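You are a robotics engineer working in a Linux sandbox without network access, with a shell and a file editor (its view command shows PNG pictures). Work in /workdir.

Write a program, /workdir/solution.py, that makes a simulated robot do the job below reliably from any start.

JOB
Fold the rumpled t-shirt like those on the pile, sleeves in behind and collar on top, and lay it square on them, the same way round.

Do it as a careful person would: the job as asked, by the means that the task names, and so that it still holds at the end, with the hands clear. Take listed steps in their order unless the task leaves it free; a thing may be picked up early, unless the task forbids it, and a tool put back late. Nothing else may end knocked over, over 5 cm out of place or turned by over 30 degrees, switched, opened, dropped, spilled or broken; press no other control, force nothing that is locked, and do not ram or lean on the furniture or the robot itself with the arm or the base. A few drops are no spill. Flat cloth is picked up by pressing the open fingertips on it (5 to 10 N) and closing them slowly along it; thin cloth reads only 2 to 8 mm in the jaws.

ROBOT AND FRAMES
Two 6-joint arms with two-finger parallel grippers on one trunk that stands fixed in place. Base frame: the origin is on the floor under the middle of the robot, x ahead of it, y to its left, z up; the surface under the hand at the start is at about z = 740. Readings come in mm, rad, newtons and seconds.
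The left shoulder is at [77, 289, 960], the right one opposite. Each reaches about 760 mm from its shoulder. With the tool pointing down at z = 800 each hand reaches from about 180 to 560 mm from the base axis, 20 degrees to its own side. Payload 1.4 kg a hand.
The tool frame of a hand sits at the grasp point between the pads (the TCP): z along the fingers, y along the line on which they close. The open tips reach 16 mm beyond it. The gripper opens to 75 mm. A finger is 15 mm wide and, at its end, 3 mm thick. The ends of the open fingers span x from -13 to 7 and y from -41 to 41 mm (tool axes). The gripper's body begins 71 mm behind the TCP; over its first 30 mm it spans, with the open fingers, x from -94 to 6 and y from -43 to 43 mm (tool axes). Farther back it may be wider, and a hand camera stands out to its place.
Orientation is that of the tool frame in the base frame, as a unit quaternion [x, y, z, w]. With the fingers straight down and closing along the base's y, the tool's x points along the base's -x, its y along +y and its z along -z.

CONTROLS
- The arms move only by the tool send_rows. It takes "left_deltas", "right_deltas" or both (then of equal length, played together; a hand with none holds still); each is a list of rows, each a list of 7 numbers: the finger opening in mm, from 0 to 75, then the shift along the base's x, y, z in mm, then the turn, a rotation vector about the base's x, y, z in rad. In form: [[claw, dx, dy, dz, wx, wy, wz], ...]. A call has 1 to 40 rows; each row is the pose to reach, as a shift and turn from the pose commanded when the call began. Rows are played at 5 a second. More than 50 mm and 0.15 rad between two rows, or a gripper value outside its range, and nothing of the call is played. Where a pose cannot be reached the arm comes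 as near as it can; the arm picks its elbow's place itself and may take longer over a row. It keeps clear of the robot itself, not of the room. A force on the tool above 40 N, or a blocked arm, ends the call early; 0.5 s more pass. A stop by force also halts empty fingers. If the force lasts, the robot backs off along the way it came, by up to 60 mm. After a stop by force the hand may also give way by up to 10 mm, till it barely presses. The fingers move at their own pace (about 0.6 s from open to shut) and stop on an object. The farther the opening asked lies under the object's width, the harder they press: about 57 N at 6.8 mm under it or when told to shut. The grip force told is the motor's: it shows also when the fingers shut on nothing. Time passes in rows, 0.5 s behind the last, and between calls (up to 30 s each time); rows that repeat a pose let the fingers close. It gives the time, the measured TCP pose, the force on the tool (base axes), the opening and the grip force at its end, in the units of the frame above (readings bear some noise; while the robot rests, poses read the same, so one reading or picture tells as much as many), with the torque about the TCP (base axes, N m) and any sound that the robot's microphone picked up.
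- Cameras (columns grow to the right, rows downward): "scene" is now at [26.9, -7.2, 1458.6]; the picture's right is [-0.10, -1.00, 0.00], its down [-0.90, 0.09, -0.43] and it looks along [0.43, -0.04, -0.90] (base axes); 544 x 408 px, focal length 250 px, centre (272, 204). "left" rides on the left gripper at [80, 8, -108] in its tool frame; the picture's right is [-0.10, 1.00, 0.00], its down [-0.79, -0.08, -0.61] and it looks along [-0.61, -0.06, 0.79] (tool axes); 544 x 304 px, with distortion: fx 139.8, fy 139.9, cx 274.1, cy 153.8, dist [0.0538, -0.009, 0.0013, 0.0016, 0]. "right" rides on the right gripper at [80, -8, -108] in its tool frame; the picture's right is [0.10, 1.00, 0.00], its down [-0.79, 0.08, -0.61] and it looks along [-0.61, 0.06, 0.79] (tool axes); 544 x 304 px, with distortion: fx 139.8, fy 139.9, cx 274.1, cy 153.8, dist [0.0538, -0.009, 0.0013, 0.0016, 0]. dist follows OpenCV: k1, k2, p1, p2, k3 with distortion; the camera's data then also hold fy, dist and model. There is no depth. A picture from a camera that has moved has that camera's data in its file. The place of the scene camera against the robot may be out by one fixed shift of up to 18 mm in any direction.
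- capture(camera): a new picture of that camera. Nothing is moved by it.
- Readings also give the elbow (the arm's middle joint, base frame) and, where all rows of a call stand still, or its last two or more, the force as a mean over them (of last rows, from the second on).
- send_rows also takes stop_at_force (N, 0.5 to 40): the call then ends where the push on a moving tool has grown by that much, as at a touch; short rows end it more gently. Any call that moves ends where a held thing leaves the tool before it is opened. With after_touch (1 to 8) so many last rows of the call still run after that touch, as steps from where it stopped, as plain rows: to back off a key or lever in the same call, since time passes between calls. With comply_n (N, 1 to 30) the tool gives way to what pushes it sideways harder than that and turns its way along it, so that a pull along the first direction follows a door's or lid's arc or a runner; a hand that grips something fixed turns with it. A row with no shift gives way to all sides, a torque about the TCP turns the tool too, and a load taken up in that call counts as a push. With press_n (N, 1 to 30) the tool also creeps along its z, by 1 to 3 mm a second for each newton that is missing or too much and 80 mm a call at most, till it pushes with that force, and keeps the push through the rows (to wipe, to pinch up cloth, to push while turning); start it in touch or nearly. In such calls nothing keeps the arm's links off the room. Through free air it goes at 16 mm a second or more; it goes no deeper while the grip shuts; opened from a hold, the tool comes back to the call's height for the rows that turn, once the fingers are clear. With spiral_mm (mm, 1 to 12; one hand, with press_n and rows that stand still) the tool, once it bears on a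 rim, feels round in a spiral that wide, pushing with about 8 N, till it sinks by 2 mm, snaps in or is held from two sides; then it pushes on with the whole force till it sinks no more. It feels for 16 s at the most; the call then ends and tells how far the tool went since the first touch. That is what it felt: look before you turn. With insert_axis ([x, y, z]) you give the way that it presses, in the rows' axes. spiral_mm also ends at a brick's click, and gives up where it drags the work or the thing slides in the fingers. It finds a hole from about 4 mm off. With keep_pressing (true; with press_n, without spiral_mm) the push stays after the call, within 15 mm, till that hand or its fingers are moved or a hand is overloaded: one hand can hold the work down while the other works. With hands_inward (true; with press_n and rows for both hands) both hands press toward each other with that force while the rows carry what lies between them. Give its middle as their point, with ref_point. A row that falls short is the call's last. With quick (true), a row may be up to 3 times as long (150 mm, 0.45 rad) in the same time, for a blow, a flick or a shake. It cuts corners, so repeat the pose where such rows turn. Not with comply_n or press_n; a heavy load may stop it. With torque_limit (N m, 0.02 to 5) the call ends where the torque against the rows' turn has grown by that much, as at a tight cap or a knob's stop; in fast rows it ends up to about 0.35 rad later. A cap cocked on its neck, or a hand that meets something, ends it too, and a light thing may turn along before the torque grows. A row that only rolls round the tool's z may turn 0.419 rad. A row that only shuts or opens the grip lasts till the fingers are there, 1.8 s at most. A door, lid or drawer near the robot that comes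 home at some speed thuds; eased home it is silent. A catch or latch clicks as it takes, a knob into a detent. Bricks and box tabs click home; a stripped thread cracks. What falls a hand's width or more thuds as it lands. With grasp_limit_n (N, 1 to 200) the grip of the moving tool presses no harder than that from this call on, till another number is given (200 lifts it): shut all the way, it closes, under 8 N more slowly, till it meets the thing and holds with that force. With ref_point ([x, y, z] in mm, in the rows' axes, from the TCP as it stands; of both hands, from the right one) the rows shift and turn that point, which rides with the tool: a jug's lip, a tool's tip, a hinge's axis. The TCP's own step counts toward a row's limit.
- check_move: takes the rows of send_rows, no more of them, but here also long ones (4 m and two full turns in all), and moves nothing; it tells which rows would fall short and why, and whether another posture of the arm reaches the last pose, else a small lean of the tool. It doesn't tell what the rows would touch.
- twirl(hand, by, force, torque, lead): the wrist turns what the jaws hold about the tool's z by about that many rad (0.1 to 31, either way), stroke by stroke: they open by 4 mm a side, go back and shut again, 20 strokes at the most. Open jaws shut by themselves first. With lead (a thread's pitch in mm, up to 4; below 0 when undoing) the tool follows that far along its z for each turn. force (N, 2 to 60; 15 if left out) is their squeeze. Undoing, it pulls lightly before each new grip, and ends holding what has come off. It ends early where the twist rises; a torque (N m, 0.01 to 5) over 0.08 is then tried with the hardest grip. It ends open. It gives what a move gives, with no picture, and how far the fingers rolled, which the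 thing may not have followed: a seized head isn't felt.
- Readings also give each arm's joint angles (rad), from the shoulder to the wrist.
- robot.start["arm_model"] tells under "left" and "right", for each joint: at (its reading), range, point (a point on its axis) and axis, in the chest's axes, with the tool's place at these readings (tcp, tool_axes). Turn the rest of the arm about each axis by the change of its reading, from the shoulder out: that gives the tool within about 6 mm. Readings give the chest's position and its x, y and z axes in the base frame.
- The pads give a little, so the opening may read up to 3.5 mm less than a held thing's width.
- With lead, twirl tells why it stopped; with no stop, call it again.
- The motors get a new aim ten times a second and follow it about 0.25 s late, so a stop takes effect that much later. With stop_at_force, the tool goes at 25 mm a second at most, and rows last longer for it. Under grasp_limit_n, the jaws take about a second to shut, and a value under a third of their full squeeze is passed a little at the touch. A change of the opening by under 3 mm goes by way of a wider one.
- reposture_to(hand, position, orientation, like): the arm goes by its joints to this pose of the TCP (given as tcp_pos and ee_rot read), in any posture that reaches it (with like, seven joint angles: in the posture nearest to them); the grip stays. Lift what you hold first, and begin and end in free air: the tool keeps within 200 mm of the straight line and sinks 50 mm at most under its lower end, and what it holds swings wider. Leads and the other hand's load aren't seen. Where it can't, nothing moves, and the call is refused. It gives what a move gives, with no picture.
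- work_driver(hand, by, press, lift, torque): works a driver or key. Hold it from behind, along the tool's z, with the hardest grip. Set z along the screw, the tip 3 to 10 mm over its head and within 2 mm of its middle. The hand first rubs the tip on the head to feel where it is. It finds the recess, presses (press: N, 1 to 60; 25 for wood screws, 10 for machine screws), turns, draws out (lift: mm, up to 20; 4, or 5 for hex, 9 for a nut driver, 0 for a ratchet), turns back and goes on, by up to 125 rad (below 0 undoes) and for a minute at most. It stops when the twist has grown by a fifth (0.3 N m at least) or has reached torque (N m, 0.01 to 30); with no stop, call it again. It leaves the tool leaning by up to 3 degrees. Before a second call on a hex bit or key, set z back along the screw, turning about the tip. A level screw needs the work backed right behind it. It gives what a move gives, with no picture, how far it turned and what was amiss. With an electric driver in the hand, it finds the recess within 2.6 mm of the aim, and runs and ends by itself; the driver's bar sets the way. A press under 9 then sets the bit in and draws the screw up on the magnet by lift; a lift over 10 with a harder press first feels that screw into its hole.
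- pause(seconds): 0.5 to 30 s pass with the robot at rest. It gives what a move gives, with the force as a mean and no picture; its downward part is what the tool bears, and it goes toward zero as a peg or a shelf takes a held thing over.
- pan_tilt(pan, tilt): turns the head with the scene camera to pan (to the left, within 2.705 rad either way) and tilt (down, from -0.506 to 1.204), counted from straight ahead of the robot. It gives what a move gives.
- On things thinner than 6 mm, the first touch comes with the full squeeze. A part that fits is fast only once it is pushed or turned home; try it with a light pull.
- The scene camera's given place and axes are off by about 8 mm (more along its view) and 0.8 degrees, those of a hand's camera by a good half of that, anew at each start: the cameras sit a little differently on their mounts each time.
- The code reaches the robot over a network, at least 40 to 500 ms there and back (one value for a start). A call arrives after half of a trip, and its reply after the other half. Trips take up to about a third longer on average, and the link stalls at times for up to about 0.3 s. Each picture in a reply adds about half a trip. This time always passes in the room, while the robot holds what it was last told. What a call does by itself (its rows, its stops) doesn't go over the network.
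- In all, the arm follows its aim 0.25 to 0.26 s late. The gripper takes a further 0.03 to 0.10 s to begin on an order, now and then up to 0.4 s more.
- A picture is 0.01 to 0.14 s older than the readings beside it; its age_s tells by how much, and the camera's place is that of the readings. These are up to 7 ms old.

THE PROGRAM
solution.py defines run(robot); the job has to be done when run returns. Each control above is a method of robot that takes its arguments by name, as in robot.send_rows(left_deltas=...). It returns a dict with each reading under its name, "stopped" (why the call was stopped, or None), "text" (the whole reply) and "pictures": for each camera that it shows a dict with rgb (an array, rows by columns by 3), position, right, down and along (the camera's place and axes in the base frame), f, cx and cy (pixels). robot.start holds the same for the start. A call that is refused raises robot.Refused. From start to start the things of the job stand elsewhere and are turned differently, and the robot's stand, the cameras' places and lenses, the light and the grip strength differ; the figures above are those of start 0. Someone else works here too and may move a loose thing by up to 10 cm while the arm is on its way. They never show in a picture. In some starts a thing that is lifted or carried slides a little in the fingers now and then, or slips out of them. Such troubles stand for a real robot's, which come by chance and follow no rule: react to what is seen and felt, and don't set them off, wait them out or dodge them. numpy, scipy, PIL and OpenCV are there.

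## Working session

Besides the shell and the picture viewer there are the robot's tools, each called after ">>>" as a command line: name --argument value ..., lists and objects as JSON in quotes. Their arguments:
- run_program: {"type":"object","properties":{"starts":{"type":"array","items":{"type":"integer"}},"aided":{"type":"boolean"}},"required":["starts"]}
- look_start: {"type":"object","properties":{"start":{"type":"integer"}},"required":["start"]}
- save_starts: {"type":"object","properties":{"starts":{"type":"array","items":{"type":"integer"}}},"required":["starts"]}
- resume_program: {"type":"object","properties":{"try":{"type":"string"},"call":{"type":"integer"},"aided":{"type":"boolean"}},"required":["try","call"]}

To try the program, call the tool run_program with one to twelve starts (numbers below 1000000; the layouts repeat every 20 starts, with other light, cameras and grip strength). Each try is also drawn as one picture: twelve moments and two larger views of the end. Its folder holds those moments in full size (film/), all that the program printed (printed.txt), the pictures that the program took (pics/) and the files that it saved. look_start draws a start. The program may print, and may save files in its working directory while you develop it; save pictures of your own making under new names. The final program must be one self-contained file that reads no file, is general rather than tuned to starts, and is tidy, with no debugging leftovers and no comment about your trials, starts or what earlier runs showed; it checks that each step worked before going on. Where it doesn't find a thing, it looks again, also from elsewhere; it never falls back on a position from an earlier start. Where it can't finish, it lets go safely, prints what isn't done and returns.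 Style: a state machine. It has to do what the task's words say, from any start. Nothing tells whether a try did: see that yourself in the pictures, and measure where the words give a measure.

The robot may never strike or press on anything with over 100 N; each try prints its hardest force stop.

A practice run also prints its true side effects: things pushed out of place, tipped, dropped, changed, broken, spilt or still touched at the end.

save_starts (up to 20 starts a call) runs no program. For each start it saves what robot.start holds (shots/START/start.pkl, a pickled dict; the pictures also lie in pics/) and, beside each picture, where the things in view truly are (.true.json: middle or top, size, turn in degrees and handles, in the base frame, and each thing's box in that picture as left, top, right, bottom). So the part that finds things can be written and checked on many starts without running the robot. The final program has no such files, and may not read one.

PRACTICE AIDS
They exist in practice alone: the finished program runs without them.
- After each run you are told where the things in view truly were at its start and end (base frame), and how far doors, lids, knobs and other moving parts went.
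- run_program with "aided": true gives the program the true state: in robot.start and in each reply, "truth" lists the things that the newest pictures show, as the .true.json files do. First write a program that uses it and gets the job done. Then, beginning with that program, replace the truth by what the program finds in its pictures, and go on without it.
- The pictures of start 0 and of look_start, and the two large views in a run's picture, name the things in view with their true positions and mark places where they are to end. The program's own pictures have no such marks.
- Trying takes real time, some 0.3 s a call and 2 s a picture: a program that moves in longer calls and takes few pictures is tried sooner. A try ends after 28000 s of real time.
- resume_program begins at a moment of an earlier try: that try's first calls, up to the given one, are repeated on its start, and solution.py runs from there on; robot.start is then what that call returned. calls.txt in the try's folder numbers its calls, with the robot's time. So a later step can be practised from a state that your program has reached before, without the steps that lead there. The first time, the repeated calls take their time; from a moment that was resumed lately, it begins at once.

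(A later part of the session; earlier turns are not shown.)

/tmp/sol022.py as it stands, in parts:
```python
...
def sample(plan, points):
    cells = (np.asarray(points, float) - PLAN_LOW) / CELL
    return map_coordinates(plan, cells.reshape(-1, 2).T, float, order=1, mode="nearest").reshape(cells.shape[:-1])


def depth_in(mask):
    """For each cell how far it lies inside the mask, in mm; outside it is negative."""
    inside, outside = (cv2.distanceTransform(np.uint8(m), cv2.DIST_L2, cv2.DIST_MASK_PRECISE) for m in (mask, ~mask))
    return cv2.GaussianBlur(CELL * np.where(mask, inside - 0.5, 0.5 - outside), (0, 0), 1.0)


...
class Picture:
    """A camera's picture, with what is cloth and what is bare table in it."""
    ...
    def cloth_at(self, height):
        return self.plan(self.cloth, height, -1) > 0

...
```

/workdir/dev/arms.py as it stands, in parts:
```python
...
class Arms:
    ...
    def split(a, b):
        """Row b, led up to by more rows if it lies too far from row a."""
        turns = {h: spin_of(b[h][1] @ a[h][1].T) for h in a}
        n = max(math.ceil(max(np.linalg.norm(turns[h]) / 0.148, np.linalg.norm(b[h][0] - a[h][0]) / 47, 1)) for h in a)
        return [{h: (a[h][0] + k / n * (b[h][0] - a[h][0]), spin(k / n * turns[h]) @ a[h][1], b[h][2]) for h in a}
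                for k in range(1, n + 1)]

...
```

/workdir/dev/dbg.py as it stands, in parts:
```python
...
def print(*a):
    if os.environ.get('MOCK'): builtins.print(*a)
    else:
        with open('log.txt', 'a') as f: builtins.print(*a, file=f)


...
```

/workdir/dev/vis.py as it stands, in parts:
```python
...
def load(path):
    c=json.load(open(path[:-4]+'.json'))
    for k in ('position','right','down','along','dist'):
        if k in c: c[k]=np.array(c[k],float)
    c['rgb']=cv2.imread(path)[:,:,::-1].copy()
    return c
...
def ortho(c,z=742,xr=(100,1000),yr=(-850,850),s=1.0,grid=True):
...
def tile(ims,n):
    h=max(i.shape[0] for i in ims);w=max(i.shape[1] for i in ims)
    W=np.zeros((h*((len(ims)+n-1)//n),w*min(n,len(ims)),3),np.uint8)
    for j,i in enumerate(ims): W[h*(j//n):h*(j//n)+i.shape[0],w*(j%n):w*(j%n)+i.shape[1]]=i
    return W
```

```bash
cd /workdir && cat dev/sight.py dev/shapes.py
```

```text
# ---------------------------------------------------------------- sight

CELL = 2.0  # mm per cell of a plan view
PLAN_LOW, PLAN_HIGH = np.array([100.0, -900.0]), np.array([1000.0, 900.0])
PLAN = np.stack(np.meshgrid(*(np.arange(a, b, CELL) for a, b in zip(PLAN_LOW, PLAN_HIGH)), indexing="ij"), -1)

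# The open fingers as the left hand's camera sees them against the tool's y-z plane
FINGER_OUTLINES = np.array([[[-64, -40], [-54, -18], [-48, 0], [-45.5, 24], [-42.5, 24], [-35, 0], [-27, -40]],
                            [[30, -40], [34, 0], [40, 25], [44.5, 25], [48, 0], [52, -20], [62, -40]]])


def across(v):
    """The vector turned a quarter to the left."""
    v = np.asarray(v, float)
    return np.stack([-v[..., 1], v[..., 0]], -1)


def disc(radius):
    return cv2.getStructuringElement(cv2.MORPH_ELLIPSE, (2 * round(radius) + 1,) * 2)


def sample(plan, points):
    cells = (np.asarray(points, float) - PLAN_LOW) / CELL
    return map_coordinates(plan, cells.reshape(-1, 2).T, float, order=1, mode="nearest").reshape(cells.shape[:-1])


def depth_in(mask):
    """For each cell how far it lies inside the mask, in mm; outside it is negative."""
    inside, outside = (cv2.distanceTransform(np.uint8(m), cv2.DIST_L2, cv2.DIST_MASK_PRECISE) for m in (mask, ~mask))
    return cv2.GaussianBlur(CELL * np.where(mask, inside - 0.5, 0.5 - outside), (0, 0), 1.0)


def filled(polygon):
    cells = np.int32(np.round(16 * (np.asarray(polygon) - PLAN_LOW)[:, ::-1] / CELL))
    return cv2.fillPoly(np.zeros(PLAN.shape[:2], np.uint8), [cells], 1, shift=4) > 0


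def outlines(mask, least_area):
    """The outlines in a plan view, anticlockwise from above, the largest first."""
    found = cv2.findContours(np.uint8(mask), cv2.RETR_EXTERNAL, cv2.CHAIN_APPROX_NONE)[0]
    found = sorted((c for c in found if cv2.contourArea(c) * CELL**2 > least_area), key=cv2.contourArea, reverse=True)
    return [PLAN_LOW + CELL * c[:, 0, ::-1] for c in found]


class Picture:
    """A camera's picture, with what is cloth and what is bare table in it."""

    def __init__(self, data):
        self.rgb = np.asarray(data["rgb"])
        self.place = np.array(data["position"], float)
        self.axes = np.array([data["right"], data["down"], data["along"]], float).T
        self.lens = np.array([[data["f"], 0, data["cx"] - 0.5], [0, data.get("fy", data["f"]), data["cy"] - 0.5], [0, 0, 1]])
        self.distortion = np.array(data.get("dist", np.zeros(5)), float)
        colour = cv2.GaussianBlur(np.float32(self.rgb), (0, 0), 0.7) + 8
        tint = np.log(colour[..., 2] / colour[..., 0])
        bluish = (tint > 0.15) & (colour[..., 2] > 60)
        self.tint = tint - (np.median(tint[bluish]) if bluish.sum() > 200 else 0.4)  # 0 on cloth, -0.9 on wood
        self.light = colour.mean(axis=2)
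        sure = cv2.morphologyEx(np.uint8(self.tint > -0.25), cv2.MORPH_OPEN, np.ones((2, 2)))
        self.cloth = np.where(cv2.dilate(sure, disc(3)), self.tint + 0.5, -0.4).astype(np.float32)

    def rays(self, pixels):
        flat = cv2.undistortPoints(np.float64(pixels).reshape(-1, 1, 2), self.lens, self.distortion)[:, 0]
        return np.column_stack([flat, np.ones(len(flat))]) @ self.axes.T

    def pixels(self, points):
        seen = np.float64((points - self.place) @ self.axes).reshape(-1, 3)
        found = cv2.projectPoints(seen, np.zeros(3), np.zeros(3), self.lens, self.distortion)[0]
        return found.reshape(*np.shape(points)[:-1], 2)

    def plan(self, image, height, beyond=0):
        """An image of the scene camera as seen from straight above, true for things at this height."""
        seen = (np.dstack([PLAN, np.full(PLAN.shape[:2], TABLE_Z + height)]) - self.place) @ self.axes @ self.lens.T
        pixels = np.float32(seen[..., :2] / np.maximum(seen[..., 2:], 1.0))
        return cv2.remap(image, pixels, None, cv2.INTER_LINEAR, borderValue=beyond)

    def cloth_at(self, height):
        return self.plan(self.cloth, height, -1) > 0

    def cloth_edges(self):
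        """The pixels where cloth ends on bare table, and for each a pixel just outside."""
        found = cv2.findContours(np.uint8(self.cloth > 0), cv2.RETR_EXTERNAL, cv2.CHAIN_APPROX_NONE)[0]
        edges, outside = [np.zeros((0, 2))], [np.zeros((0, 2))]
        for line in (np.float64(c[:, 0]) for c in found if len(c) > 60):
            along = np.roll(line, -3, 0) - np.roll(line, 3, 0)
            out = across(along) / np.maximum(np.linalg.norm(along, axis=1, keepdims=True), 1)
            tint, light = (map_coordinates(m, (line + 5 * out).T[::-1], order=1) for m in (self.tint, self.light))
            bare = (tint < -0.68) & (light > 65)
            edges.append((line + 0.5 * out)[bare])
            outside.append((line + 2 * out)[bare])
        return np.vstack(edges), np.vstack(outside)


def hit(origin, rays, height):
    """Where rays come down to a height over the table."""
    return origin[:2] + rays[:, :2] * ((origin[2] - TABLE_Z - height) / np.maximum(-rays[:, 2:], 1e-3))


def mount_error(picture, hand, tcp, axes):
    """How far a hand's camera sits from its given place, in tool axes, told from the outline of the open fingers."""
    edge, outward = [], []
    for corners in FINGER_OUTLINES:
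        for a, b in zip(corners, corners[1:]):
            edge += [a + t * (b - a) for t in np.linspace(0.1, 0.9, 4)]
            outward += [unit(across(b - a))] * 4
    edge, outward = (np.insert(np.array(p) * [SIDE[hand], 1], 0, 0, axis=1) @ axes.T for p in (edge, outward))
    bright = np.log(cv2.GaussianBlur(np.float32(picture.rgb), (0, 0), 0.7).max(axis=2) + 8)

    def contrast(shifts):
        points = tcp + edge - (shifts @ axes.T)[:, None]
        outer, inner = (map_coordinates(bright, picture.pixels(points + way * outward).T[::-1], order=1) for way in (1, -1))
        return np.tanh(3 * (outer - inner)).mean(axis=0)

    best = np.zeros(3)
    for steps in (np.arange(-12, 13, 2.0), np.arange(-2, 2.1, 0.5)):
        shifts = best + np.array(list(product(steps, repeat=3)))
        best = shifts[np.argmax(contrast(shifts))]
    return best if contrast(best[None])[0] > 0.3 else np.zeros(3)


def hand_offset(picture, tip, depth, guess, heights=(4.0, 4.0)):
    """Matches the cloth's edges in a hand's picture with a plan view; heights are of the near and the far edges.

    Gives how far the fingertips lie, in that view, from where they are read, the inverse covariance of that,
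    and the share of the edges that match.
    """
    nothing = guess, np.zeros((2, 2)), 0.0
    edges, outside = (p[::3] for p in picture.cloth_edges())
    if len(edges) < 12:
        return nothing
    rays = picture.rays(edges)
    out = hit(picture.place, picture.rays(outside), 0) - hit(picture.place, rays, 0)
    slope = np.sum(out * rays[:, :2], axis=1) / np.maximum(np.linalg.norm(out, axis=1), 1e-6) / -rays[:, 2]
    height = np.where(slope < 0, *heights)[:, None]
    points = hit(picture.place, rays, height)
    away = np.linalg.norm(points - tip[:2], axis=1)
    near = (away < 230) & (sample(depth, points + guess) > -55)
    if near.sum() < 12:
        return nothing
    rays, height, doubt = rays[near], height[near], (2.5 + away / 50 + np.maximum(10 * slope, -3 * slope))[near]

    def misses(p):
        turn = spin(p[3:])
        return sample(depth, hit(tip + p[:3] + turn @ (picture.place - tip), rays @ turn.T, height)) / doubt

    def costs(p):
        miss = misses(p)
        return np.concatenate([0.6 * miss / (1 + (miss / 2) ** 2) ** 0.25, (p - first) / [14, 14, 3, 0.04, 0.04, 0.04]])

    first = np.concatenate([guess, np.zeros(4)])
    fit = least_squares(costs, first, x_scale=[5, 5, 5, 0.03, 0.03, 0.03], max_nfev=25)
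    sureness = np.linalg.inv(np.linalg.inv(fit.jac.T @ fit.jac)[:2, :2]) - np.eye(2) / 14.5**2
    return fit.x[:2], sureness, float(np.mean(np.abs(misses(fit.x)) < 1.5))


class Offsets:
    """Learns, from the hand cameras, how far a hand lies in the scene camera's plan view from where it is read."""

    SPREAD = np.array([20, 20] + [0.015] * 4 + [4, 4, 5, 5] * 2)  # the camera's shift and skew, each arm's own errors

    def __init__(self):
        self.sightings, self.errors = [], np.zeros(len(self.SPREAD))

    def effects(self, hand, point):
        out = toward(bearing(hand, point))
        arm = np.column_stack([np.eye(2), out, across(out)])
        skew = np.kron(np.eye(2), np.asarray(point[:2]) - [450, 0])
        return np.hstack([np.eye(2), skew, *(arm * (h == hand) for h in HANDS)]) * self.SPREAD

    def add(self, hand, point, offset, sureness):
        weight = np.linalg.inv(np.linalg.inv(sureness) + 5.0**2 * np.eye(2))
        self.sightings.append((self.effects(hand, point), offset, weight))
        for _ in range(20):
            normal, pull = np.eye(len(self.errors)), np.zeros(len(self.errors))
            for effects, seen, weight in self.sightings:
                miss = seen - effects @ self.errors
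                trusted = weight / (1 + miss @ weight @ miss / 4)
                normal += effects.T @ trusted @ effects
                pull += effects.T @ trusted @ seen
            self.errors = np.linalg.solve(normal, pull)

    def get(self, hand, point):
        return self.effects(hand, point) @ self.errors


# ---------------------------------------------------------------- shapes

SHIRT_WIDTH, SHIRT_LENGTH = 478.0, 678.0
NECK_HALF, NECK_DEPTH = 84.0, 24.0  # of the neckline between the collar's tips
PILE_WIDTH, PILE_LENGTH, PILE_HEIGHT = 286.0, 372.0, 39.0
PACKET_HEIGHT = PILE_HEIGHT + 26
PRINT_BACK = 43.0  # how far the print of a folded shirt lies behind its middle


@dataclass
class Box:
    """A rectangle on the table; its length lies along the heading yaw."""
    centre: np.ndarray
    yaw: float
    length: float
    width: float

    def point(self, ahead, left):
        return self.centre + ahead * toward(self.yaw) + left * across(toward(self.yaw))

    def local(self, points):
        return (points - self.centre) @ np.array([toward(self.yaw), across(toward(self.yaw))]).T

    def corners(self, margin=0.0):
        return np.array([self.point(a * (self.length / 2 + margin), b * (self.width / 2 + margin))
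                         for a, b in ((1, 1), (-1, 1), (-1, -1), (1, -1))])


def fit_box(outline, yaw):
    """The rectangle that runs along most of an outline, its length nearest to the heading yaw."""
    turned = math.radians(cv2.minAreaRect(np.float32(outline))[2])
    yaw += wrap(4 * (turned - yaw)) / 4
    rough = Box(outline.mean(axis=0), yaw, 0, 0)
    low, high = np.percentile(rough.local(outline), [7, 93], axis=0)

    def misses(p):
        return (np.abs(Box(p[:2], *p[2:]).local(outline)) - p[3:] / 2).max(axis=1)

    p = least_squares(misses, [*rough.point(*(low + high) / 2), yaw, *(high - low)],
                      loss="cauchy", f_scale=6.0, x_scale=[1, 1, 0.005, 1, 1]).x
    return Box(p[:2], *p[2:])


def evenly(outline):
    """The outline with a point for each mm."""
    closed = gaussian_filter1d(outline, 1.0, axis=0, mode="wrap")[[*range(len(outline)), 0]]
    way = np.concatenate([[0], np.cumsum(np.linalg.norm(np.diff(closed, axis=0), axis=1))])
    return np.column_stack([np.interp(np.arange(way[-1]), way, c) for c in closed.T])


def fit_line(points):
    """A point on the line, its direction from the first point to the last, and how far the points stray."""
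    middle = points.mean(axis=0)
    direction = np.linalg.svd(points - middle, full_matrices=False)[2][0]
    direction *= np.sign(direction @ (points[-1] - points[0]))
    return middle, direction, float(np.std((points - middle) @ across(direction)))


def crossing(p, d, q, e):
    return p + d * ((q - p) @ across(e)) / (d @ across(e))


@dataclass
class Side:
    """A side of the shirt: its hem corner and the directions up the side seam and into the cloth."""
    corner: np.ndarray
    up: np.ndarray
    inward: np.ndarray
    stray: float
    beyond: np.ndarray  # the outline from the corner on, up the seam and round the sleeve


def find_sides(outline):
    """The square corners of an outline from which a straight edge as long as a side seam starts, straightest first."""
    line, sides = evenly(outline), []
    before, after = line - np.roll(line, 35, 0), np.roll(line, -35, 0) - line
    bend = np.arctan2(np.sum(across(before) * after, axis=1), np.sum(before * after, axis=1))
    for i in np.flatnonzero((bend > 1.0) & (bend == maximum_filter1d(bend, 71, mode="wrap"))):
        for way in (1, -1):
            path = line[(i + way * np.arange(len(line))) % len(line)]
            hem, foot, seam = fit_line(path[-8:-50:-1]), fit_line(path[8:80]), fit_line(path[10:310])
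            if abs(hem[1] @ foot[1]) < 0.45:
                sides.append(Side(crossing(*hem[:2], *foot[:2]), seam[1], way * across(seam[1]), seam[2], path))
    return sorted(sides, key=lambda side: side.stray)


def find_print(picture, height, within):
    """The middle of the orange block printed on the chest, if it shows inside this outline."""
    ink = np.clip(-picture.plan(picture.tint, height), 0, 1) * (depth_in(filled(within)) > 8)
    blurred = cv2.GaussianBlur(np.float32(ink), (0, 0), 15 / CELL)
    if blurred.max() < 0.27:
        return None
    near = np.linalg.norm(PLAN - PLAN.reshape(-1, 2)[blurred.argmax()], axis=2) < 50
    block = np.clip(ink - 0.8 * blurred.max(), 0, 0.4 * blurred.max()) * near
    return np.average(PLAN.reshape(-1, 2), axis=0, weights=block.ravel())


def footprint(picture, height):
    """The plan view of what stands this high, free of what its height adds in a slanting view."""
    both = picture.cloth_at(height - 5) & picture.cloth_at(5)
    return cv2.morphologyEx(np.uint8(both), cv2.MORPH_OPEN, disc(6)) > 0


def find_pile(picture, shirt=None):
    """The top shirt of the pile, heading toward its collar; the loose shirt's outline helps where the two touch."""
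    found = outlines(footprint(picture, PILE_HEIGHT), 50000)
    if shirt is not None:
        found += outlines(footprint(picture, PILE_HEIGHT) & (depth_in(filled(shirt)) < -10), 50000)
    for outline in found:
        box = max((fit_box(outline, yaw) for yaw in (0, math.pi / 2)), key=lambda b: b.length)
        beyond = (np.abs(box.local(outline)) - [box.length / 2, box.width / 2]).max()
        if abs(box.length - 342) > 30 or abs(box.width - 275) > 30 or beyond > 30:
            continue
        middle = find_print(picture, PILE_HEIGHT, box.corners(-30))
        if middle is not None:
            yaw = wrap(box.yaw + math.pi * (box.local(middle)[0] > 0))
            return Box(middle + PRINT_BACK * toward(yaw), yaw, PILE_LENGTH, PILE_WIDTH)
    return None


def find_shirt(picture, pile):
    """The outline of the cloth that lies beside the pile."""
    corners = pile.corners(20)
    shadows = hit(picture.place, np.array([at(c, PILE_HEIGHT) for c in corners]) - picture.place, 4)
    hidden = filled(cv2.convexHull(np.float32([*corners, *shadows]))[:, 0])
    found = outlines(picture.cloth_at(4) & ~hidden, 15000)
    return found[0] if found else None


def way_out(depth, start, direction):
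    """How far it is from a point in a shape to its edge."""
    return float(np.argmax(sample(depth, start + np.arange(600)[:, None] * direction) < 0))


def rear_edge(depth, inside, yaw, half_width):
    """The straight edge behind a point in a shape, as a frame that heads into the shape, and how far it strays."""
    starts = [Box(inside, yaw, 0, 0).point(0, left) for left in np.linspace(-half_width, half_width, 17)]
    middle, along, stray = fit_line(np.array([p - way_out(depth, p, -toward(yaw)) * toward(yaw) for p in starts]))
    return Box(middle, heading(-across(along)), 0, 0), stray


def hem_spots(shirt):
    """Where to pinch the two corners of the hem: the foot of the straightest seam and the corner a hem's length on."""
    sides = find_sides(shirt)
    for side in sides[:1]:
        hem = side.beyond[::-1]
        for other in sides:
            if abs(np.argmin(np.linalg.norm(hem - other.corner, axis=1)) - SHIRT_WIDTH) < 60:
                spots = [s.beyond[0] + 32 * unit(s.beyond[40] + s.beyond[-40] - 2 * s.beyond[0]) for s in (side, other)]
                return dict(zip(HANDS, sorted(spots, key=lambda p: -p[1])))
    return None


def waist_spots(picture, shirt):
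    """Where to pinch the two seams of a shirt spread with its hem toward the robot, to fold it to the pile's length."""
    depth = depth_in(filled(shirt))
    near = shirt[shirt[:, 0] < shirt[:, 0].min() + 250]
    hem, stray = rear_edge(depth, (near.min(axis=0) + near.max(axis=0)) / 2, 0.0, 175)
    hull = cv2.convexHull(np.float32(shirt - [15, 0]))
    chest = cv2.intersectConvexConvex(hull, np.float32(Box(hem.point(425, 0), hem.yaw, 140, 220).corners()))[1]
    middle = None if chest is None else find_print(picture, 4, chest[:, 0])
    ahead = 263 + (0 if middle is None else np.clip(0.7 * (hem.local(middle)[0] - 425), -25, 15))
    waist, left = hem.point(ahead, 0), across(toward(hem.yaw))
    seams = {hand: way_out(depth, waist, SIDE[hand] * left) for hand in HANDS}
    print('waist', hem.centre, round(hem.yaw, 2), round(stray, 1), seams, int(ahead), None if middle is None else hem.local(middle))  # DEV
    if stray > 15 or abs(hem.yaw) > 0.3 or min(seams.values()) < 160 or not 380 < sum(seams.values()) < 580:
        return None
    return {hand: waist + SIDE[hand] * (min(seams[hand], SHIRT_WIDTH / 2) - 22) * left for hand in HANDS}


def find_collar(outline):
    """The collar at the front end of an outline: the middle between its tips, its slant and how far the edge strays."""
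    lefts, span = np.arange(-170, 171, 2.0), np.arange(-106, 107, 2.0)
    edge = np.array([outline[np.abs(outline[:, 1] - left) < 2, 0].max(initial=0) for left in lefts])
    shape = np.minimum(NECK_DEPTH * ((span / NECK_HALF) ** 2 - 1), 0.46 * (NECK_HALF - np.abs(span)))
    fits = []
    for left in np.arange(-64, 65, 2.0):
        rest = np.interp(left + span, lefts, edge) - shape
        slant, ahead = np.polyfit(span, rest, 1)
        fits.append((np.array([ahead, left]), slant, np.std(rest - slant * span)))
    return min(fits, key=lambda fit: fit[2] + 8 * abs(fit[1]))


@dataclass
class Halved:
    """A shirt folded once, print up: a frame on its fold behind the print, and where its collar lies in that frame."""
    fold: Box
    collar: np.ndarray
    chest: float  # from the print to the collar, the shorter for a ridge between them
    stray: float


def find_halved(picture, shirt, yaw):
    depth, middle = depth_in(filled(shirt)), find_print(picture, 8, shirt)
    if middle is None:
        return None
    fold, stray = rear_edge(depth, middle - 40 * toward(yaw), yaw, 130)
    ahead, left = fold.local(middle)
    fold.centre = fold.point(0, left)
    collar, slant, collar_stray = find_collar(fold.local(shirt))
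    print('halved', fold.centre, round(fold.yaw, 2), 'stray', round(stray, 1), 'print', int(ahead), 'collar', collar, round(slant, 2), round(collar_stray, 1), 'chest', int(collar[0] - ahead), 'seams', [way_out(depth, fold.point(50, 0), s * across(toward(fold.yaw))) for s in (1, -1)])  # DEV
    return Halved(fold, collar, collar[0] - ahead, collar_stray) if stray < 10 and abs(wrap(fold.yaw - yaw)) < 0.3 else None


@dataclass
class Packet:
    """How the folded shirt lies on the pile, in the pile's frame."""
    far: np.ndarray  # how far its left edge lies beyond the pile's, near the fold and near the shoulder
    beyond: np.ndarray  # how far anything lies beyond the pile's collar end, left side, fold and right side
    creases: float
    shift: np.ndarray  # of its print from that of the shirt below, None if it does not show


def stack_outline(picture, near):
    found = outlines(footprint(picture, PACKET_HEIGHT), 30000)
    return min(found, key=lambda outline: np.linalg.norm(outline.mean(axis=0) - near), default=None)


def find_packet(picture, pile):
    outline = stack_outline(picture, pile.centre)
    if outline is None:
        return None
    middle = find_print(picture, PACKET_HEIGHT, Box(pile.point(-PRINT_BACK, 0), pile.yaw, 220, 220).corners())
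    edge, half = pile.local(outline), np.array([pile.length, pile.width]) / 2
    far = [np.mean([edge[np.abs(edge[:, 0] - ahead - step) < 5, 1].max(initial=0) for step in (-25, 0, 25)])
           for ahead in (-110, 80)]
    shade = cv2.GaussianBlur(picture.plan(np.log(picture.light), PACKET_HEIGHT), (0, 0), 3 / CELL)
    slope = np.hypot(*np.gradient(shade)) / CELL
    plain = filled(Box(pile.point(-25, 15), pile.yaw, 270, 200).corners())
    plain &= ~filled(Box(pile.point(12 - PRINT_BACK, 0) if middle is None else middle + 12 * toward(pile.yaw), pile.yaw, 135, 150).corners())
    plain &= depth_in(picture.plan(picture.tint, PACKET_HEIGHT) > -0.3) > 14
    creases = float(np.sqrt(np.mean(slope[plain] ** 2)) * 1000) if plain.any() else math.inf
    return Packet(far - half[1], np.ravel([edge.max(axis=0) - half, -edge.min(axis=0) - half]), creases,
                  None if middle is None else pile.local(middle) + [PRINT_BACK, 0])


def find_stack(picture, expected):
    """The pile with the folded shirt on it, as a frame at the middle of that shirt's print."""
    outline = stack_outline(picture, expected.centre)
    if outline is None:
        return None
    box = fit_box(outline, expected.yaw)
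    middle = find_print(picture, PACKET_HEIGHT, box.corners(-25))
    return replace(box, centre=box.point(-35, 0) if middle is None else middle)


# ---------------------------------------------------------------- sliding the pile

PILE_GYRATION = 18800.0  # mm²: a push that passes the middle at a distance d bends its way by d / this per mm


@dataclass
class Stroke:
    """A push on the pile's left (1) or right (-1) side, so far ahead of its middle and so far off square."""
    side: int
    ahead: float
    slant: float
    way: float

    def pile_after(self, pile, share=1.0):
        push = self.slant - self.side * math.pi / 2
        turn = across([self.ahead, self.side * pile.width / 2]) @ toward(push) * self.way * share / PILE_GYRATION
        chord = self.way * share * np.sinc(turn / 2 / math.pi)
        return replace(pile, centre=pile.centre + chord * toward(pile.yaw + push + turn / 2), yaw=pile.yaw + turn)

    def finger(self, pile, share, gap):
        """Where the finger is, gap off the pile's side, and the heading that this side faces."""
        pile = self.pile_after(pile, share)
        return pile.point(self.ahead, self.side * (pile.width / 2 + gap)), pile.yaw + self.side * math.pi / 2

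    def lack_of_room(self, pile):
        """By how much the finger would come too near to the robot, and too far from it."""
        path = np.array([self.finger(pile, share, gap)[0] for share, gap in ((0, 40), (0.35, 0), (0.7, 0), (1, 10))])
        away = np.linalg.norm(path - arm_foot("right"), axis=1)
        return np.maximum([255 - path[:, 0].min(), 235 - away.min(), (away.max() - (550 if self.side > 0 else 600)) / 2], 0)


def plan_stroke(pile, goal):
    """The first of the one or two strokes that bring the pile nearest to the goal."""
    def misses(p, sides):
        moved, lacks = pile, []
        for stroke in (Stroke(side, *p[3 * i:3 * i + 3]) for i, side in enumerate(sides)):
            lacks += [*stroke.lack_of_room(moved), 0.02 * stroke.ahead, 25 * stroke.slant, 0.03 * stroke.way]
            moved = stroke.pile_after(moved)
        return np.array([*(moved.centre - goal.centre), 150 * wrap(moved.yaw - goal.yaw), *lacks])

    plans = []
    for sides in ((1,), (-1,), (1, -1), (-1, 1)):
        limits = [[-160, -0.42, 5] * len(sides), [140, 0.42, 330] * len(sides)]
        if len(sides) == 2 and sides[0] * pile.local(goal.centre)[1] > 0:
            limits[1][2] = 70
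        fit = least_squares(misses, [0, 0, 50] * len(sides), bounds=limits, x_scale=[50, 0.2, 50] * len(sides),
                            args=(sides,), max_nfev=40)
        plans.append((np.linalg.norm(fit.fun) + 14 * len(sides), Stroke(sides[0], *fit.x[:3])))
    return min(plans, key=lambda plan: plan[0])[1]
```

```bash
cd /workdir && cat dev/lib.py dev/stage.py dev/ed.py dev/sum.sh dev/lay.py; diff dev/job030.py dev/job.py; cat runs/031_start76/log.txt | cut -c1-200 | head -70
```

```text
import sys,os;sys.path.insert(0,'/workdir/dev');os.environ['MOCK']='1'
from vis import *
import re
exec(''.join(open(f'/workdir/dev/{n}.py').read() for n in 'arms sight shapes dbg'.split()))
num=lambda s:[float(x) for x in re.findall(r'-?\d+\.?\d*',s.replace('float64',''))]
def stages(run,what):
    for d in sorted(glob.glob(f'/workdir/runs/{run}_*'),key=lambda p:int(p.split('start')[-1])):
        ps=sorted(glob.glob(d+'/pics/*_scene.png'));i=0;T=E=None
        for l in open(d+'/log.txt'):
            if l.startswith(('  truth','  pic')): i+=1;T=num(l)
            if l.startswith('LOOK'): E=num(l)[:3]
            if l.startswith(what): yield os.path.basename(d),ps[min(i,len(ps)-1)],T,Box(np.array(E[:2]),E[2],372,286)
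# stage.py RUN what [-k starts]: plan views of the picture taken at a stage (by the PIC lines of the log)
import sys;sys.path.insert(0,'/workdir/dev')
from vis import *
import re
run,what=sys.argv[1:3];ks=sys.argv[3].split(',') if len(sys.argv)>3 else None;ims=[]
for d in sorted(glob.glob(f'/workdir/runs/{run}_*'),key=lambda p:int(p.split('start')[-1])):
    if ks and d.split('start')[-1] not in ks: continue
    ps=sorted(glob.glob(d+'/pics/*_scene.png'));i=0;hits=[]
    for l in open(d+'/log.txt'):
        if l.startswith('  truth') or l.startswith('  pic'): i+=1
        if l.startswith(what): hits.append(i)
    r,z,s={'waist':((150,950,-350,450),742,0.44),'halved':((150,850,-200,500),745,0.5)}.get(what,((240,780,-610,-70),800,0.65))
    for i in hits if len(sys.argv)>4 else hits[-1:]:
        im=ortho(load(ps[i]),z=z,xr=r[:2],yr=r[2:],s=s);cv2.putText(im,os.path.basename(d)+' '+os.path.basename(ps[i])[:3],(30,im.shape[0]-5),0,0.5,(0,255,255));ims.append(im)
cv2.imwrite(f'/workdir/view/{what}.png',tile(ims,4))
def sub(f,a,b):
    s=open(f).read(); assert s.count(a)==1,(f,a,s.count(a)); open(f,'w').write(s.replace(a,b))
def between(f,a,b,new):
    s=open(f).read(); i=s.index(a); j=s.index(b,i) if b else len(s); open(f,'w').write(s[:i]+new+s[j:])
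for d in $(ls -d /workdir/runs/$1_* | sort -V); do echo -n "${d##*start}: "; grep -E "$2" $d/log.txt | sed -E 's/(\.[0-9]{2})[0-9]+/\1/g; s/np.float64//g; s/array//g; s/ +/ /g' | cut -c1-${3:-170} | paste -s -d'|'; done; date
import sys,re,glob,numpy as np
num=lambda s:[float(x) for x in re.findall(r'-?\d+\.?\d*',s.replace('float64',''))]
f=lambda v:','.join(str(int(round(x))) for x in v)
for d in sorted(glob.glob(f'/workdir/runs/{sys.argv[1]}_*'),key=lambda p:int(p.split('start')[-1])):
    P=None;k=d.split('start')[-1]
    for l in open(d+'/log.txt'):
        if l.startswith('VAR'): print(k,re.sub("[ ':{}]",'',l[4:-1]),end=' ')
        if l.startswith('halved'): n=num(l);print('pf',int(n[4]),'L',f(n[5:7]),end=' ')
        if l.startswith(('FAIL','  NOTE')): print(re.sub(r".*\((left|right) hand\): the",r'\1',l.strip())[:45],end=' ')
        if l.startswith('  PILE'): P=num(l)[:4]
        if l.startswith('  truth'): T=num(l)
        if P is None: continue
        a=np.radians(P[3]);R=np.array([[np.cos(a),np.sin(a)],[-np.sin(a),np.cos(a)]]);loc=lambda p:f(R@(np.array(p[:2])-P[:2]))
        if l.startswith('laid l'): n=num(l);L=loc(np.add(n[:2],n[3:5]))
        if l.startswith('laid r'): n=num(l);Rr=loc(np.add(n[:2],n[3:5]));o=n[9]
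        if l.startswith('PACKET') and len(sys.argv)>2: n=num(l);print('\n   held L',L,'R',Rr,o,'neck',loc(T[12:14]),'far',f(n[:2]),'bey',f(n[2:6]),'cr',f(n[6:7]),'sh',f(n[7:9]),end='')
        if l.startswith('FINAL'):
            n=num(l);print('\n   FINAL neck',loc(T[12:14]),'hem',loc(T[0:2]),loc(T[3:5]),'slv',loc(T[6:8]),loc(T[9:11]),'top',int(T[15]),'corn',*sorted(loc(T[16+3*i:18+3*i]) for i in range(4)),'far',f(n[:2]),'bey',f(n[2:6]),'cr',f(n[6:7]),'sh',f(n[7:9]),end=' ')
    print()
208,210c208,226
<         self.carry(both(560, 250, 400), both(540, 500), both(560, 725), both(630, 720, speed=150))
<         self.carry(both(710, 630), both(760, 530), both(780, 475), both(690, 440), both(500, 300), both(370, 140),
<                    both(300, 45), both(285, 22, speed=120), speed=210)
---
>         for n, kind in enumerate(V['lays']):
>             w = dict(wide=446, narrow=390).get(kind, 420)
>             self.carry(both(560 if n == 0 else 450, 250, 400), both(540, 500), both(560, 725, w), both(630, 720, w, speed=150))
>             if kind == 'shake':
>                 self.carry(both(630, 720, 300), both(630, 720, 440), both(630, 720, 300), both(630, 720, 440), both(630, 720, 425), {"rows": 6}, speed=235)
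>             self.arms.show('top ' + kind)
>             self.picture()
>             if kind == 'low':
>                 self.carry(both(710, 630), both(760, 530), both(790, 380), both(690, 360), both(500, 280), both(370, 140),
>                            both(300, 45), both(285, 22, speed=120), speed=210)
>             elif kind == 'close':
>                 self.carry(both(660, 630), both(670, 530), both(670, 400), both(600, 370), both(470, 280), both(370, 140),
>                            both(300, 45), both(285, 22, speed=120), speed=210)
>             else:
>                 self.carry(both(710, 630, w), both(760, 530, w), both(780, 475, w), both(690, 440, w), both(500, 300, w), both(370, 140, w),
>                            both(300, 45, w), both(285, 22, w, speed=120), speed=210)
>             self.picture()
>             print('LAY', kind)
>         return None
VAR 0 {'path': 0, 'lin': 9, 'aside': 9, 'taut': 20, 'stop': 1, 'lays': ['close', 'close', 'low', 'wide']}
  truth [[671, 158, 742], [631, -278, 742], [286, -59, 741], [339, -54, 751]] neck [329, 192, 747] top 791.0 corners [[756, -45, 745], [356, 267, 758], [275, -58, 751], [631, -278, 742]] centre [448.0
  PILE [([455, -525, 769], -4.0), ([460, -538, 749], -6.0)]
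LOOK [ 467.6 -551.8] -0.1 t 3.9
mounts {'left': array([ 4.5,  1. , -9. ]), 'right': array([ 6.5,  4.5, -2.5])}
  truth [[671, 158, 742], [631, -278, 742], [286, -59, 741], [339, -54, 751]] neck [329, 192, 747] top 791.0 corners [[756, -45, 745], [356, 267, 758], [275, -58, 751], [631, -278, 742]] centre [448.0
  PILE [([455, -525, 769], -4.0), ([460, -538, 749], -6.0)]
  moved 0.0
  PILE [([455, -525, 769], -4.0), ([460, -538, 749], -6.0)]
  reg l [0. 0.] [  3.6 -18.1] 1.0
  PILE [([455, -525, 769], -4.0), ([460, -538, 749], -6.0)]
  reg r [  3.2 -14.8] [ 10.7 -21.8] 1.0
  CAMLOW left 764 [678.2 123.  755. ]
press l [678 123 755] err [-1  1  2] F [-6  2  1] open 60.1 0.1
press r [ 643 -241  755] err [-1  1  2] F [-4  0  2] open 60.1 0.0
  CAMLOW left 764 [678.2 123.  755. ]
closed l [689 116 755] err [0 0 0] F [-6  1  7] open 2.9 55.5
closed r [ 652 -239  749] err [0 0 0] F [ 2  1 10] open 3.5 60.1
  CAMLOW left 770 [678.2 123.  775. ]
up l [678 123 775] err [ -6   0 -16] F [ 1  0 -1] open 2.9 56.5
up r [ 643 -241  775] err [ -6   0 -14] F [ 1  0 -2] open 3.5 60.0
top close l [ 630  210 1460] err [ -3   0 -31] F [-1  0  0] open 2.9 56.0
top close r [ 630 -210 1460] err [  2   1 -28] F [-5  0 -6] open 3.3 59.9
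  truth [[646, 208, 1413], [649, -209, 1419], [688, -237, 875], [639, 236, 863]] neck [679, -30, 779] top 1454.0 corners [[722, 214, 852], [639, 236, 863], [617, -275, 867], [663, -266, 885]] centre [
  truth [[266, 218, 752], [263, -216, 752], [668, -254, 741], [610, 210, 741]] neck [630, -26, 742] top 798.0 corners [[681, -249, 749], [687, 225, 744], [252, 228, 753], [243, -220, 760]] centre [527
  PILE [([455, -525, 769], -4.0), ([460, -538, 749], -6.0)]
LAY close
top close l [ 630  210 1460] err [ -5   1 -25] F [-5  0 -4] open 2.9 56.6
top close r [ 630 -210 1460] err [ -2   3 -21] F [-5  0 -3] open 3.3 59.8
  truth [[647, 208, 1416], [647, -206, 1423], [703, -227, 881], [662, 216, 864]] neck [710, -39, 785] top 1459.0 corners [[711, -249, 1030], [726, 238, 868], [629, 216, 1427], [621, -208, 1446]] centr
  truth [[266, 219, 752], [264, -218, 755], [651, -229, 741], [624, 202, 741]] neck [632, -35, 742] top 802.0 corners [[675, -244, 745], [679, 237, 749], [253, 230, 754], [243, -220, 759]] centre [528
  PILE [([455, -525, 769], -4.0), ([460, -538, 749], -6.0)]
LAY close
top low l [ 630  210 1460] err [ -3   1 -30] F [-1 -1  1] open 2.9 56.6
top low r [ 630 -210 1460] err [  0   2 -26] F [0 1 0] open 3.3 59.8
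  truth [[647, 209, 1416], [647, -208, 1424], [694, -227, 882], [669, 226, 867]] neck [678, -44, 782] top 1459.0 corners [[707, -249, 1037], [730, 230, 873], [629, 216, 1428], [633, -237, 881]] centre
  truth [[266, 219, 750], [266, -218, 754], [706, -248, 743], [723, 240, 741]] neck [565, -39, 742] top 796.0 corners [[733, -242, 750], [741, 261, 749], [253, 231, 752], [248, -221, 768]] centre [534
  PILE [([455, -525, 769], -4.0), ([460, -538, 749], -6.0)]
LAY low
top wide l [ 630  223 1460] err [ -8  -2 -22] F [-3 -1 -1] open 2.9 55.8
top wide r [ 630 -223 1460] err [ -4   5 -19] F [-3  1 -3] open 3.3 59.7
  truth [[646, 217, 1418], [646, -218, 1424], [714, -237, 886], [643, 209, 867]] neck [703, -44, 790] top 1460.0 corners [[689, -281, 898], [698, 239, 868], [629, 224, 1431], [665, -282, 886]] centre 
  truth [[266, 225, 751], [265, -226, 751], [716, -253, 744], [674, 244, 741]] neck [579, -36, 742] top 798.0 corners [[737, -241, 742], [689, 248, 752], [250, 234, 750], [249, -229, 765]] centre [533
  PILE [([455, -525, 769], -4.0), ([460, -538, 749], -6.0)]
LAY wide
```

```bash
cd /workdir && cat dev/vis.py | head -40; cat > dev/t_lays.py <<'E'
import sys;sys.path.insert(0,'/workdir/dev')
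from lib import *
ims=[];rows=[]
for d in sorted(glob.glob('/workdir/runs/031_*')):
    ps=sorted(glob.glob(d+'/pics/*_scene.png'));i=0;n=0
    for l in open(d+'/log.txt'):
        if l.startswith(('  truth','  pic')): i+=1
        if l.startswith('LAY'):
            kind=l.split()[1];data=load(ps[min(i,len(ps)-1)]);p=Picture(data)
            dep=depth_in(p.cloth_at(4))
            W=[]
            for x in (470,510,550):
                ys=np.arange(-330,331.);v=sample(dep,np.column_stack([np.full(len(ys),x),ys]))>0
                # outermost edges contiguous from +-150
                L=150+np.argmax(~v[480:]);R=150+np.argmax(~v[:181][::-1]);W.append((int(L),int(R)))
            builtins.print(d[-2:],n,kind,W,sum(W[1]));rows.append((kind,n,sum(W[1]),*W[1]));n+=1
            im=ortho(data,z=742,xr=(150,950),yr=(-350,350),s=0.32);cv2.putText(im,d[-2:]+' '+kind,(30,im.shape[0]-5),0,0.5,(0,255,255));ims.append(im)
for k in set(r[0] for r in rows):
    for f in (0,1):
        a=np.array([r[2:] for r in rows if r[0]==k and (r[1]>0)==f])
        if len(a): builtins.print(k,'later' if f else 'first',len(a),a.mean(0).round(),a[:,0])
cv2.imwrite('/workdir/view/lays.png',tile(ims,8))
E
python3 dev/t_lays.py
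```

```text
import json,sys,glob,os,numpy as np,cv2
def load(path):
    c=json.load(open(path[:-4]+'.json'))
    for k in ('position','right','down','along','dist'):
        if k in c: c[k]=np.array(c[k],float)
    c['rgb']=cv2.imread(path)[:,:,::-1].copy()
    return c
def project(c,P):
    d=np.asarray(P,float)-c['position'];z=d@c['along'];z=np.where(z>1,z,np.nan)
    x=d@c['right']/z;y=d@c['down']/z
    if 'dist' in c:
        k1,k2,p1,p2,k3=c['dist'];r2=x*x+y*y;r2=np.where(r2<5.5,r2,np.nan);g=1+k1*r2+k2*r2*r2+k3*r2**3
        x,y=x*g+2*p1*x*y+p2*(r2+2*x*x),y*g+p1*(r2+2*y*y)+2*p2*x*y
    return np.stack([c['cx']+c['f']*x,c['cy']+c.get('fy',c['f'])*y],-1)
def ortho(c,z=742,xr=(100,1000),yr=(-850,850),s=1.0,grid=True):
    xs=np.arange(xr[1],xr[0],-1/s);ys=np.arange(yr[1],yr[0],-1/s)
    X,Y=np.meshgrid(xs,ys,indexing='ij')
    uv=np.nan_to_num(project(c,np.stack([X,Y,np.full_like(X,z)],-1)),nan=-99).astype(np.float32)-0.5
    im=cv2.remap(c['rgb'],uv[...,0],uv[...,1],cv2.INTER_CUBIC)[:,:,::-1].copy()
    if grid:
        for x in range(-200,1200,100):
            for y in range(-1000,1000,100):
                p=(int((yr[1]-y)*s),int((xr[1]-x)*s));cv2.drawMarker(im,p,(0,0,255),cv2.MARKER_CROSS,5)
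            cv2.putText(im,str(x),(0,int((xr[1]-x)*s)+4),0,0.35,(0,0,160))
        for y in range(-1000,1000,100): cv2.putText(im,str(y),(int((yr[1]-y)*s)-10,10),0,0.33,(0,0,160))
    return im
def tile(ims,n):
    h=max(i.shape[0] for i in ims);w=max(i.shape[1] for i in ims)
    W=np.zeros((h*((len(ims)+n-1)//n),w*min(n,len(ims)),3),np.uint8)
    for j,i in enumerate(ims): W[h*(j//n):h*(j//n)+i.shape[0],w*(j%n):w*(j%n)+i.shape[1]]=i
    return W
76 0 close [(188, 248), (180, 250), (173, 252)] 430
76 1 close [(197, 243), (191, 243), (185, 241)] 434
76 2 low [(216, 243), (218, 243), (208, 249)] 461
76 3 wide [(202, 247), (195, 247), (187, 245)] 442
77 0 close [(163, 272), (159, 257), (159, 244)] 416
77 1 shake [(198, 262), (197, 255), (195, 244)] 452
77 2 narrow [(188, 254), (185, 235), (185, 220)] 420
77 3 close [(199, 264), (197, 258), (193, 246)] 455
78 0 wide [(247, 219), (243, 219), (237, 224)] 462
78 1 shake [(243, 204), (245, 203), (240, 205)] 448
78 2 narrow [(241, 207), (227, 190), (228, 180)] 417
78 3 base [(243, 212), (244, 217), (238, 204)] 461
79 0 close [(205, 252), (201, 258), (195, 245)] 459
79 1 wide [(217, 259), (215, 261), (213, 266)] 476
79 2 narrow [(207, 246), (189, 236), (201, 222)] 425
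79 3 low [(225, 239), (212, 238), (219, 244)] 450
80 0 low [(197, 229), (194, 230), (191, 227)] 424
80 1 base [(199, 225), (197, 228), (191, 224)] 425
80 2 narrow [(202, 230), (192, 221), (192, 206)] 413
80 3 shake [(200, 231), (199, 236), (192, 228)] 435
81 0 close [(208, 212), (205, 204), (202, 195)] 409
81 1 narrow [(213, 222), (207, 207), (203, 213)] 414
81 2 close [(204, 213), (195, 208), (184, 199)] 403
81 3 shake [(219, 221), (218, 220), (213, 214)] 438
82 0 wide [(241, 233), (239, 228), (236, 224)] 467
82 1 shake [(233, 209), (233, 208), (237, 204)] 441
82 2 wide [(236, 237), (233, 240), (229, 246)] 473
82 3 close [(225, 238), (221, 245), (216, 233)] 466
83 0 narrow [(243, 169), (237, 154), (240, 174)] 391
83 1 shake [(240, 193), (239, 177), (237, 197)] 416
83 2 wide [(248, 207), (245, 195), (243, 203)] 440
83 3 close [(218, 188), (211, 173), (201, 193)] 384
84 0 low [(203, 262), (211, 253), (201, 240)] 464
84 1 wide [(199, 262), (193, 267), (189, 264)] 460
84 2 base [(204, 256), (207, 249), (203, 238)] 456
84 3 close [(207, 252), (211, 249), (208, 238)] 460
85 0 wide [(227, 236), (221, 234), (214, 227)] 455
85 1 low [(231, 241), (222, 229), (218, 237)] 451
85 2 wide [(233, 245), (231, 248), (226, 236)] 479
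85 3 narrow [(210, 217), (206, 202), (227, 226)] 408
86 0 low [(227, 238), (211, 235), (207, 229)] 446
86 1 low [(229, 244), (212, 241), (210, 237)] 453
86 2 base [(231, 244), (211, 241), (210, 237)] 452
86 3 wide [(240, 241), (233, 237), (228, 232)] 470
87 0 wide [(221, 224), (215, 221), (208, 212)] 436
87 1 narrow [(234, 220), (222, 196), (235, 201)] 418
87 2 close [(214, 236), (206, 222), (223, 228)] 428
87 3 shake [(245, 235), (246, 218), (242, 226)] 464
wide first 4 [455. 230. 226.] [462 467 455 436]
wide later 7 [463. 221. 242.] [442 476 473 440 460 479 470]
narrow first 1 [391. 237. 154.] [391]
narrow later 7 [416. 204. 212.] [420 417 425 413 414 408 418]
low first 3 [445. 205. 239.] [424 464 446]
low later 4 [454. 216. 238.] [461 450 451 453]
close first 4 [428. 186. 242.] [430 416 459 409]
close later 7 [433. 205. 228.] [434 455 403 466 384 460 428]
base later 4 [448. 215. 234.] [461 425 456 452]
shake later 7 [442. 225. 217.] [452 448 435 438 441 416 464]
```

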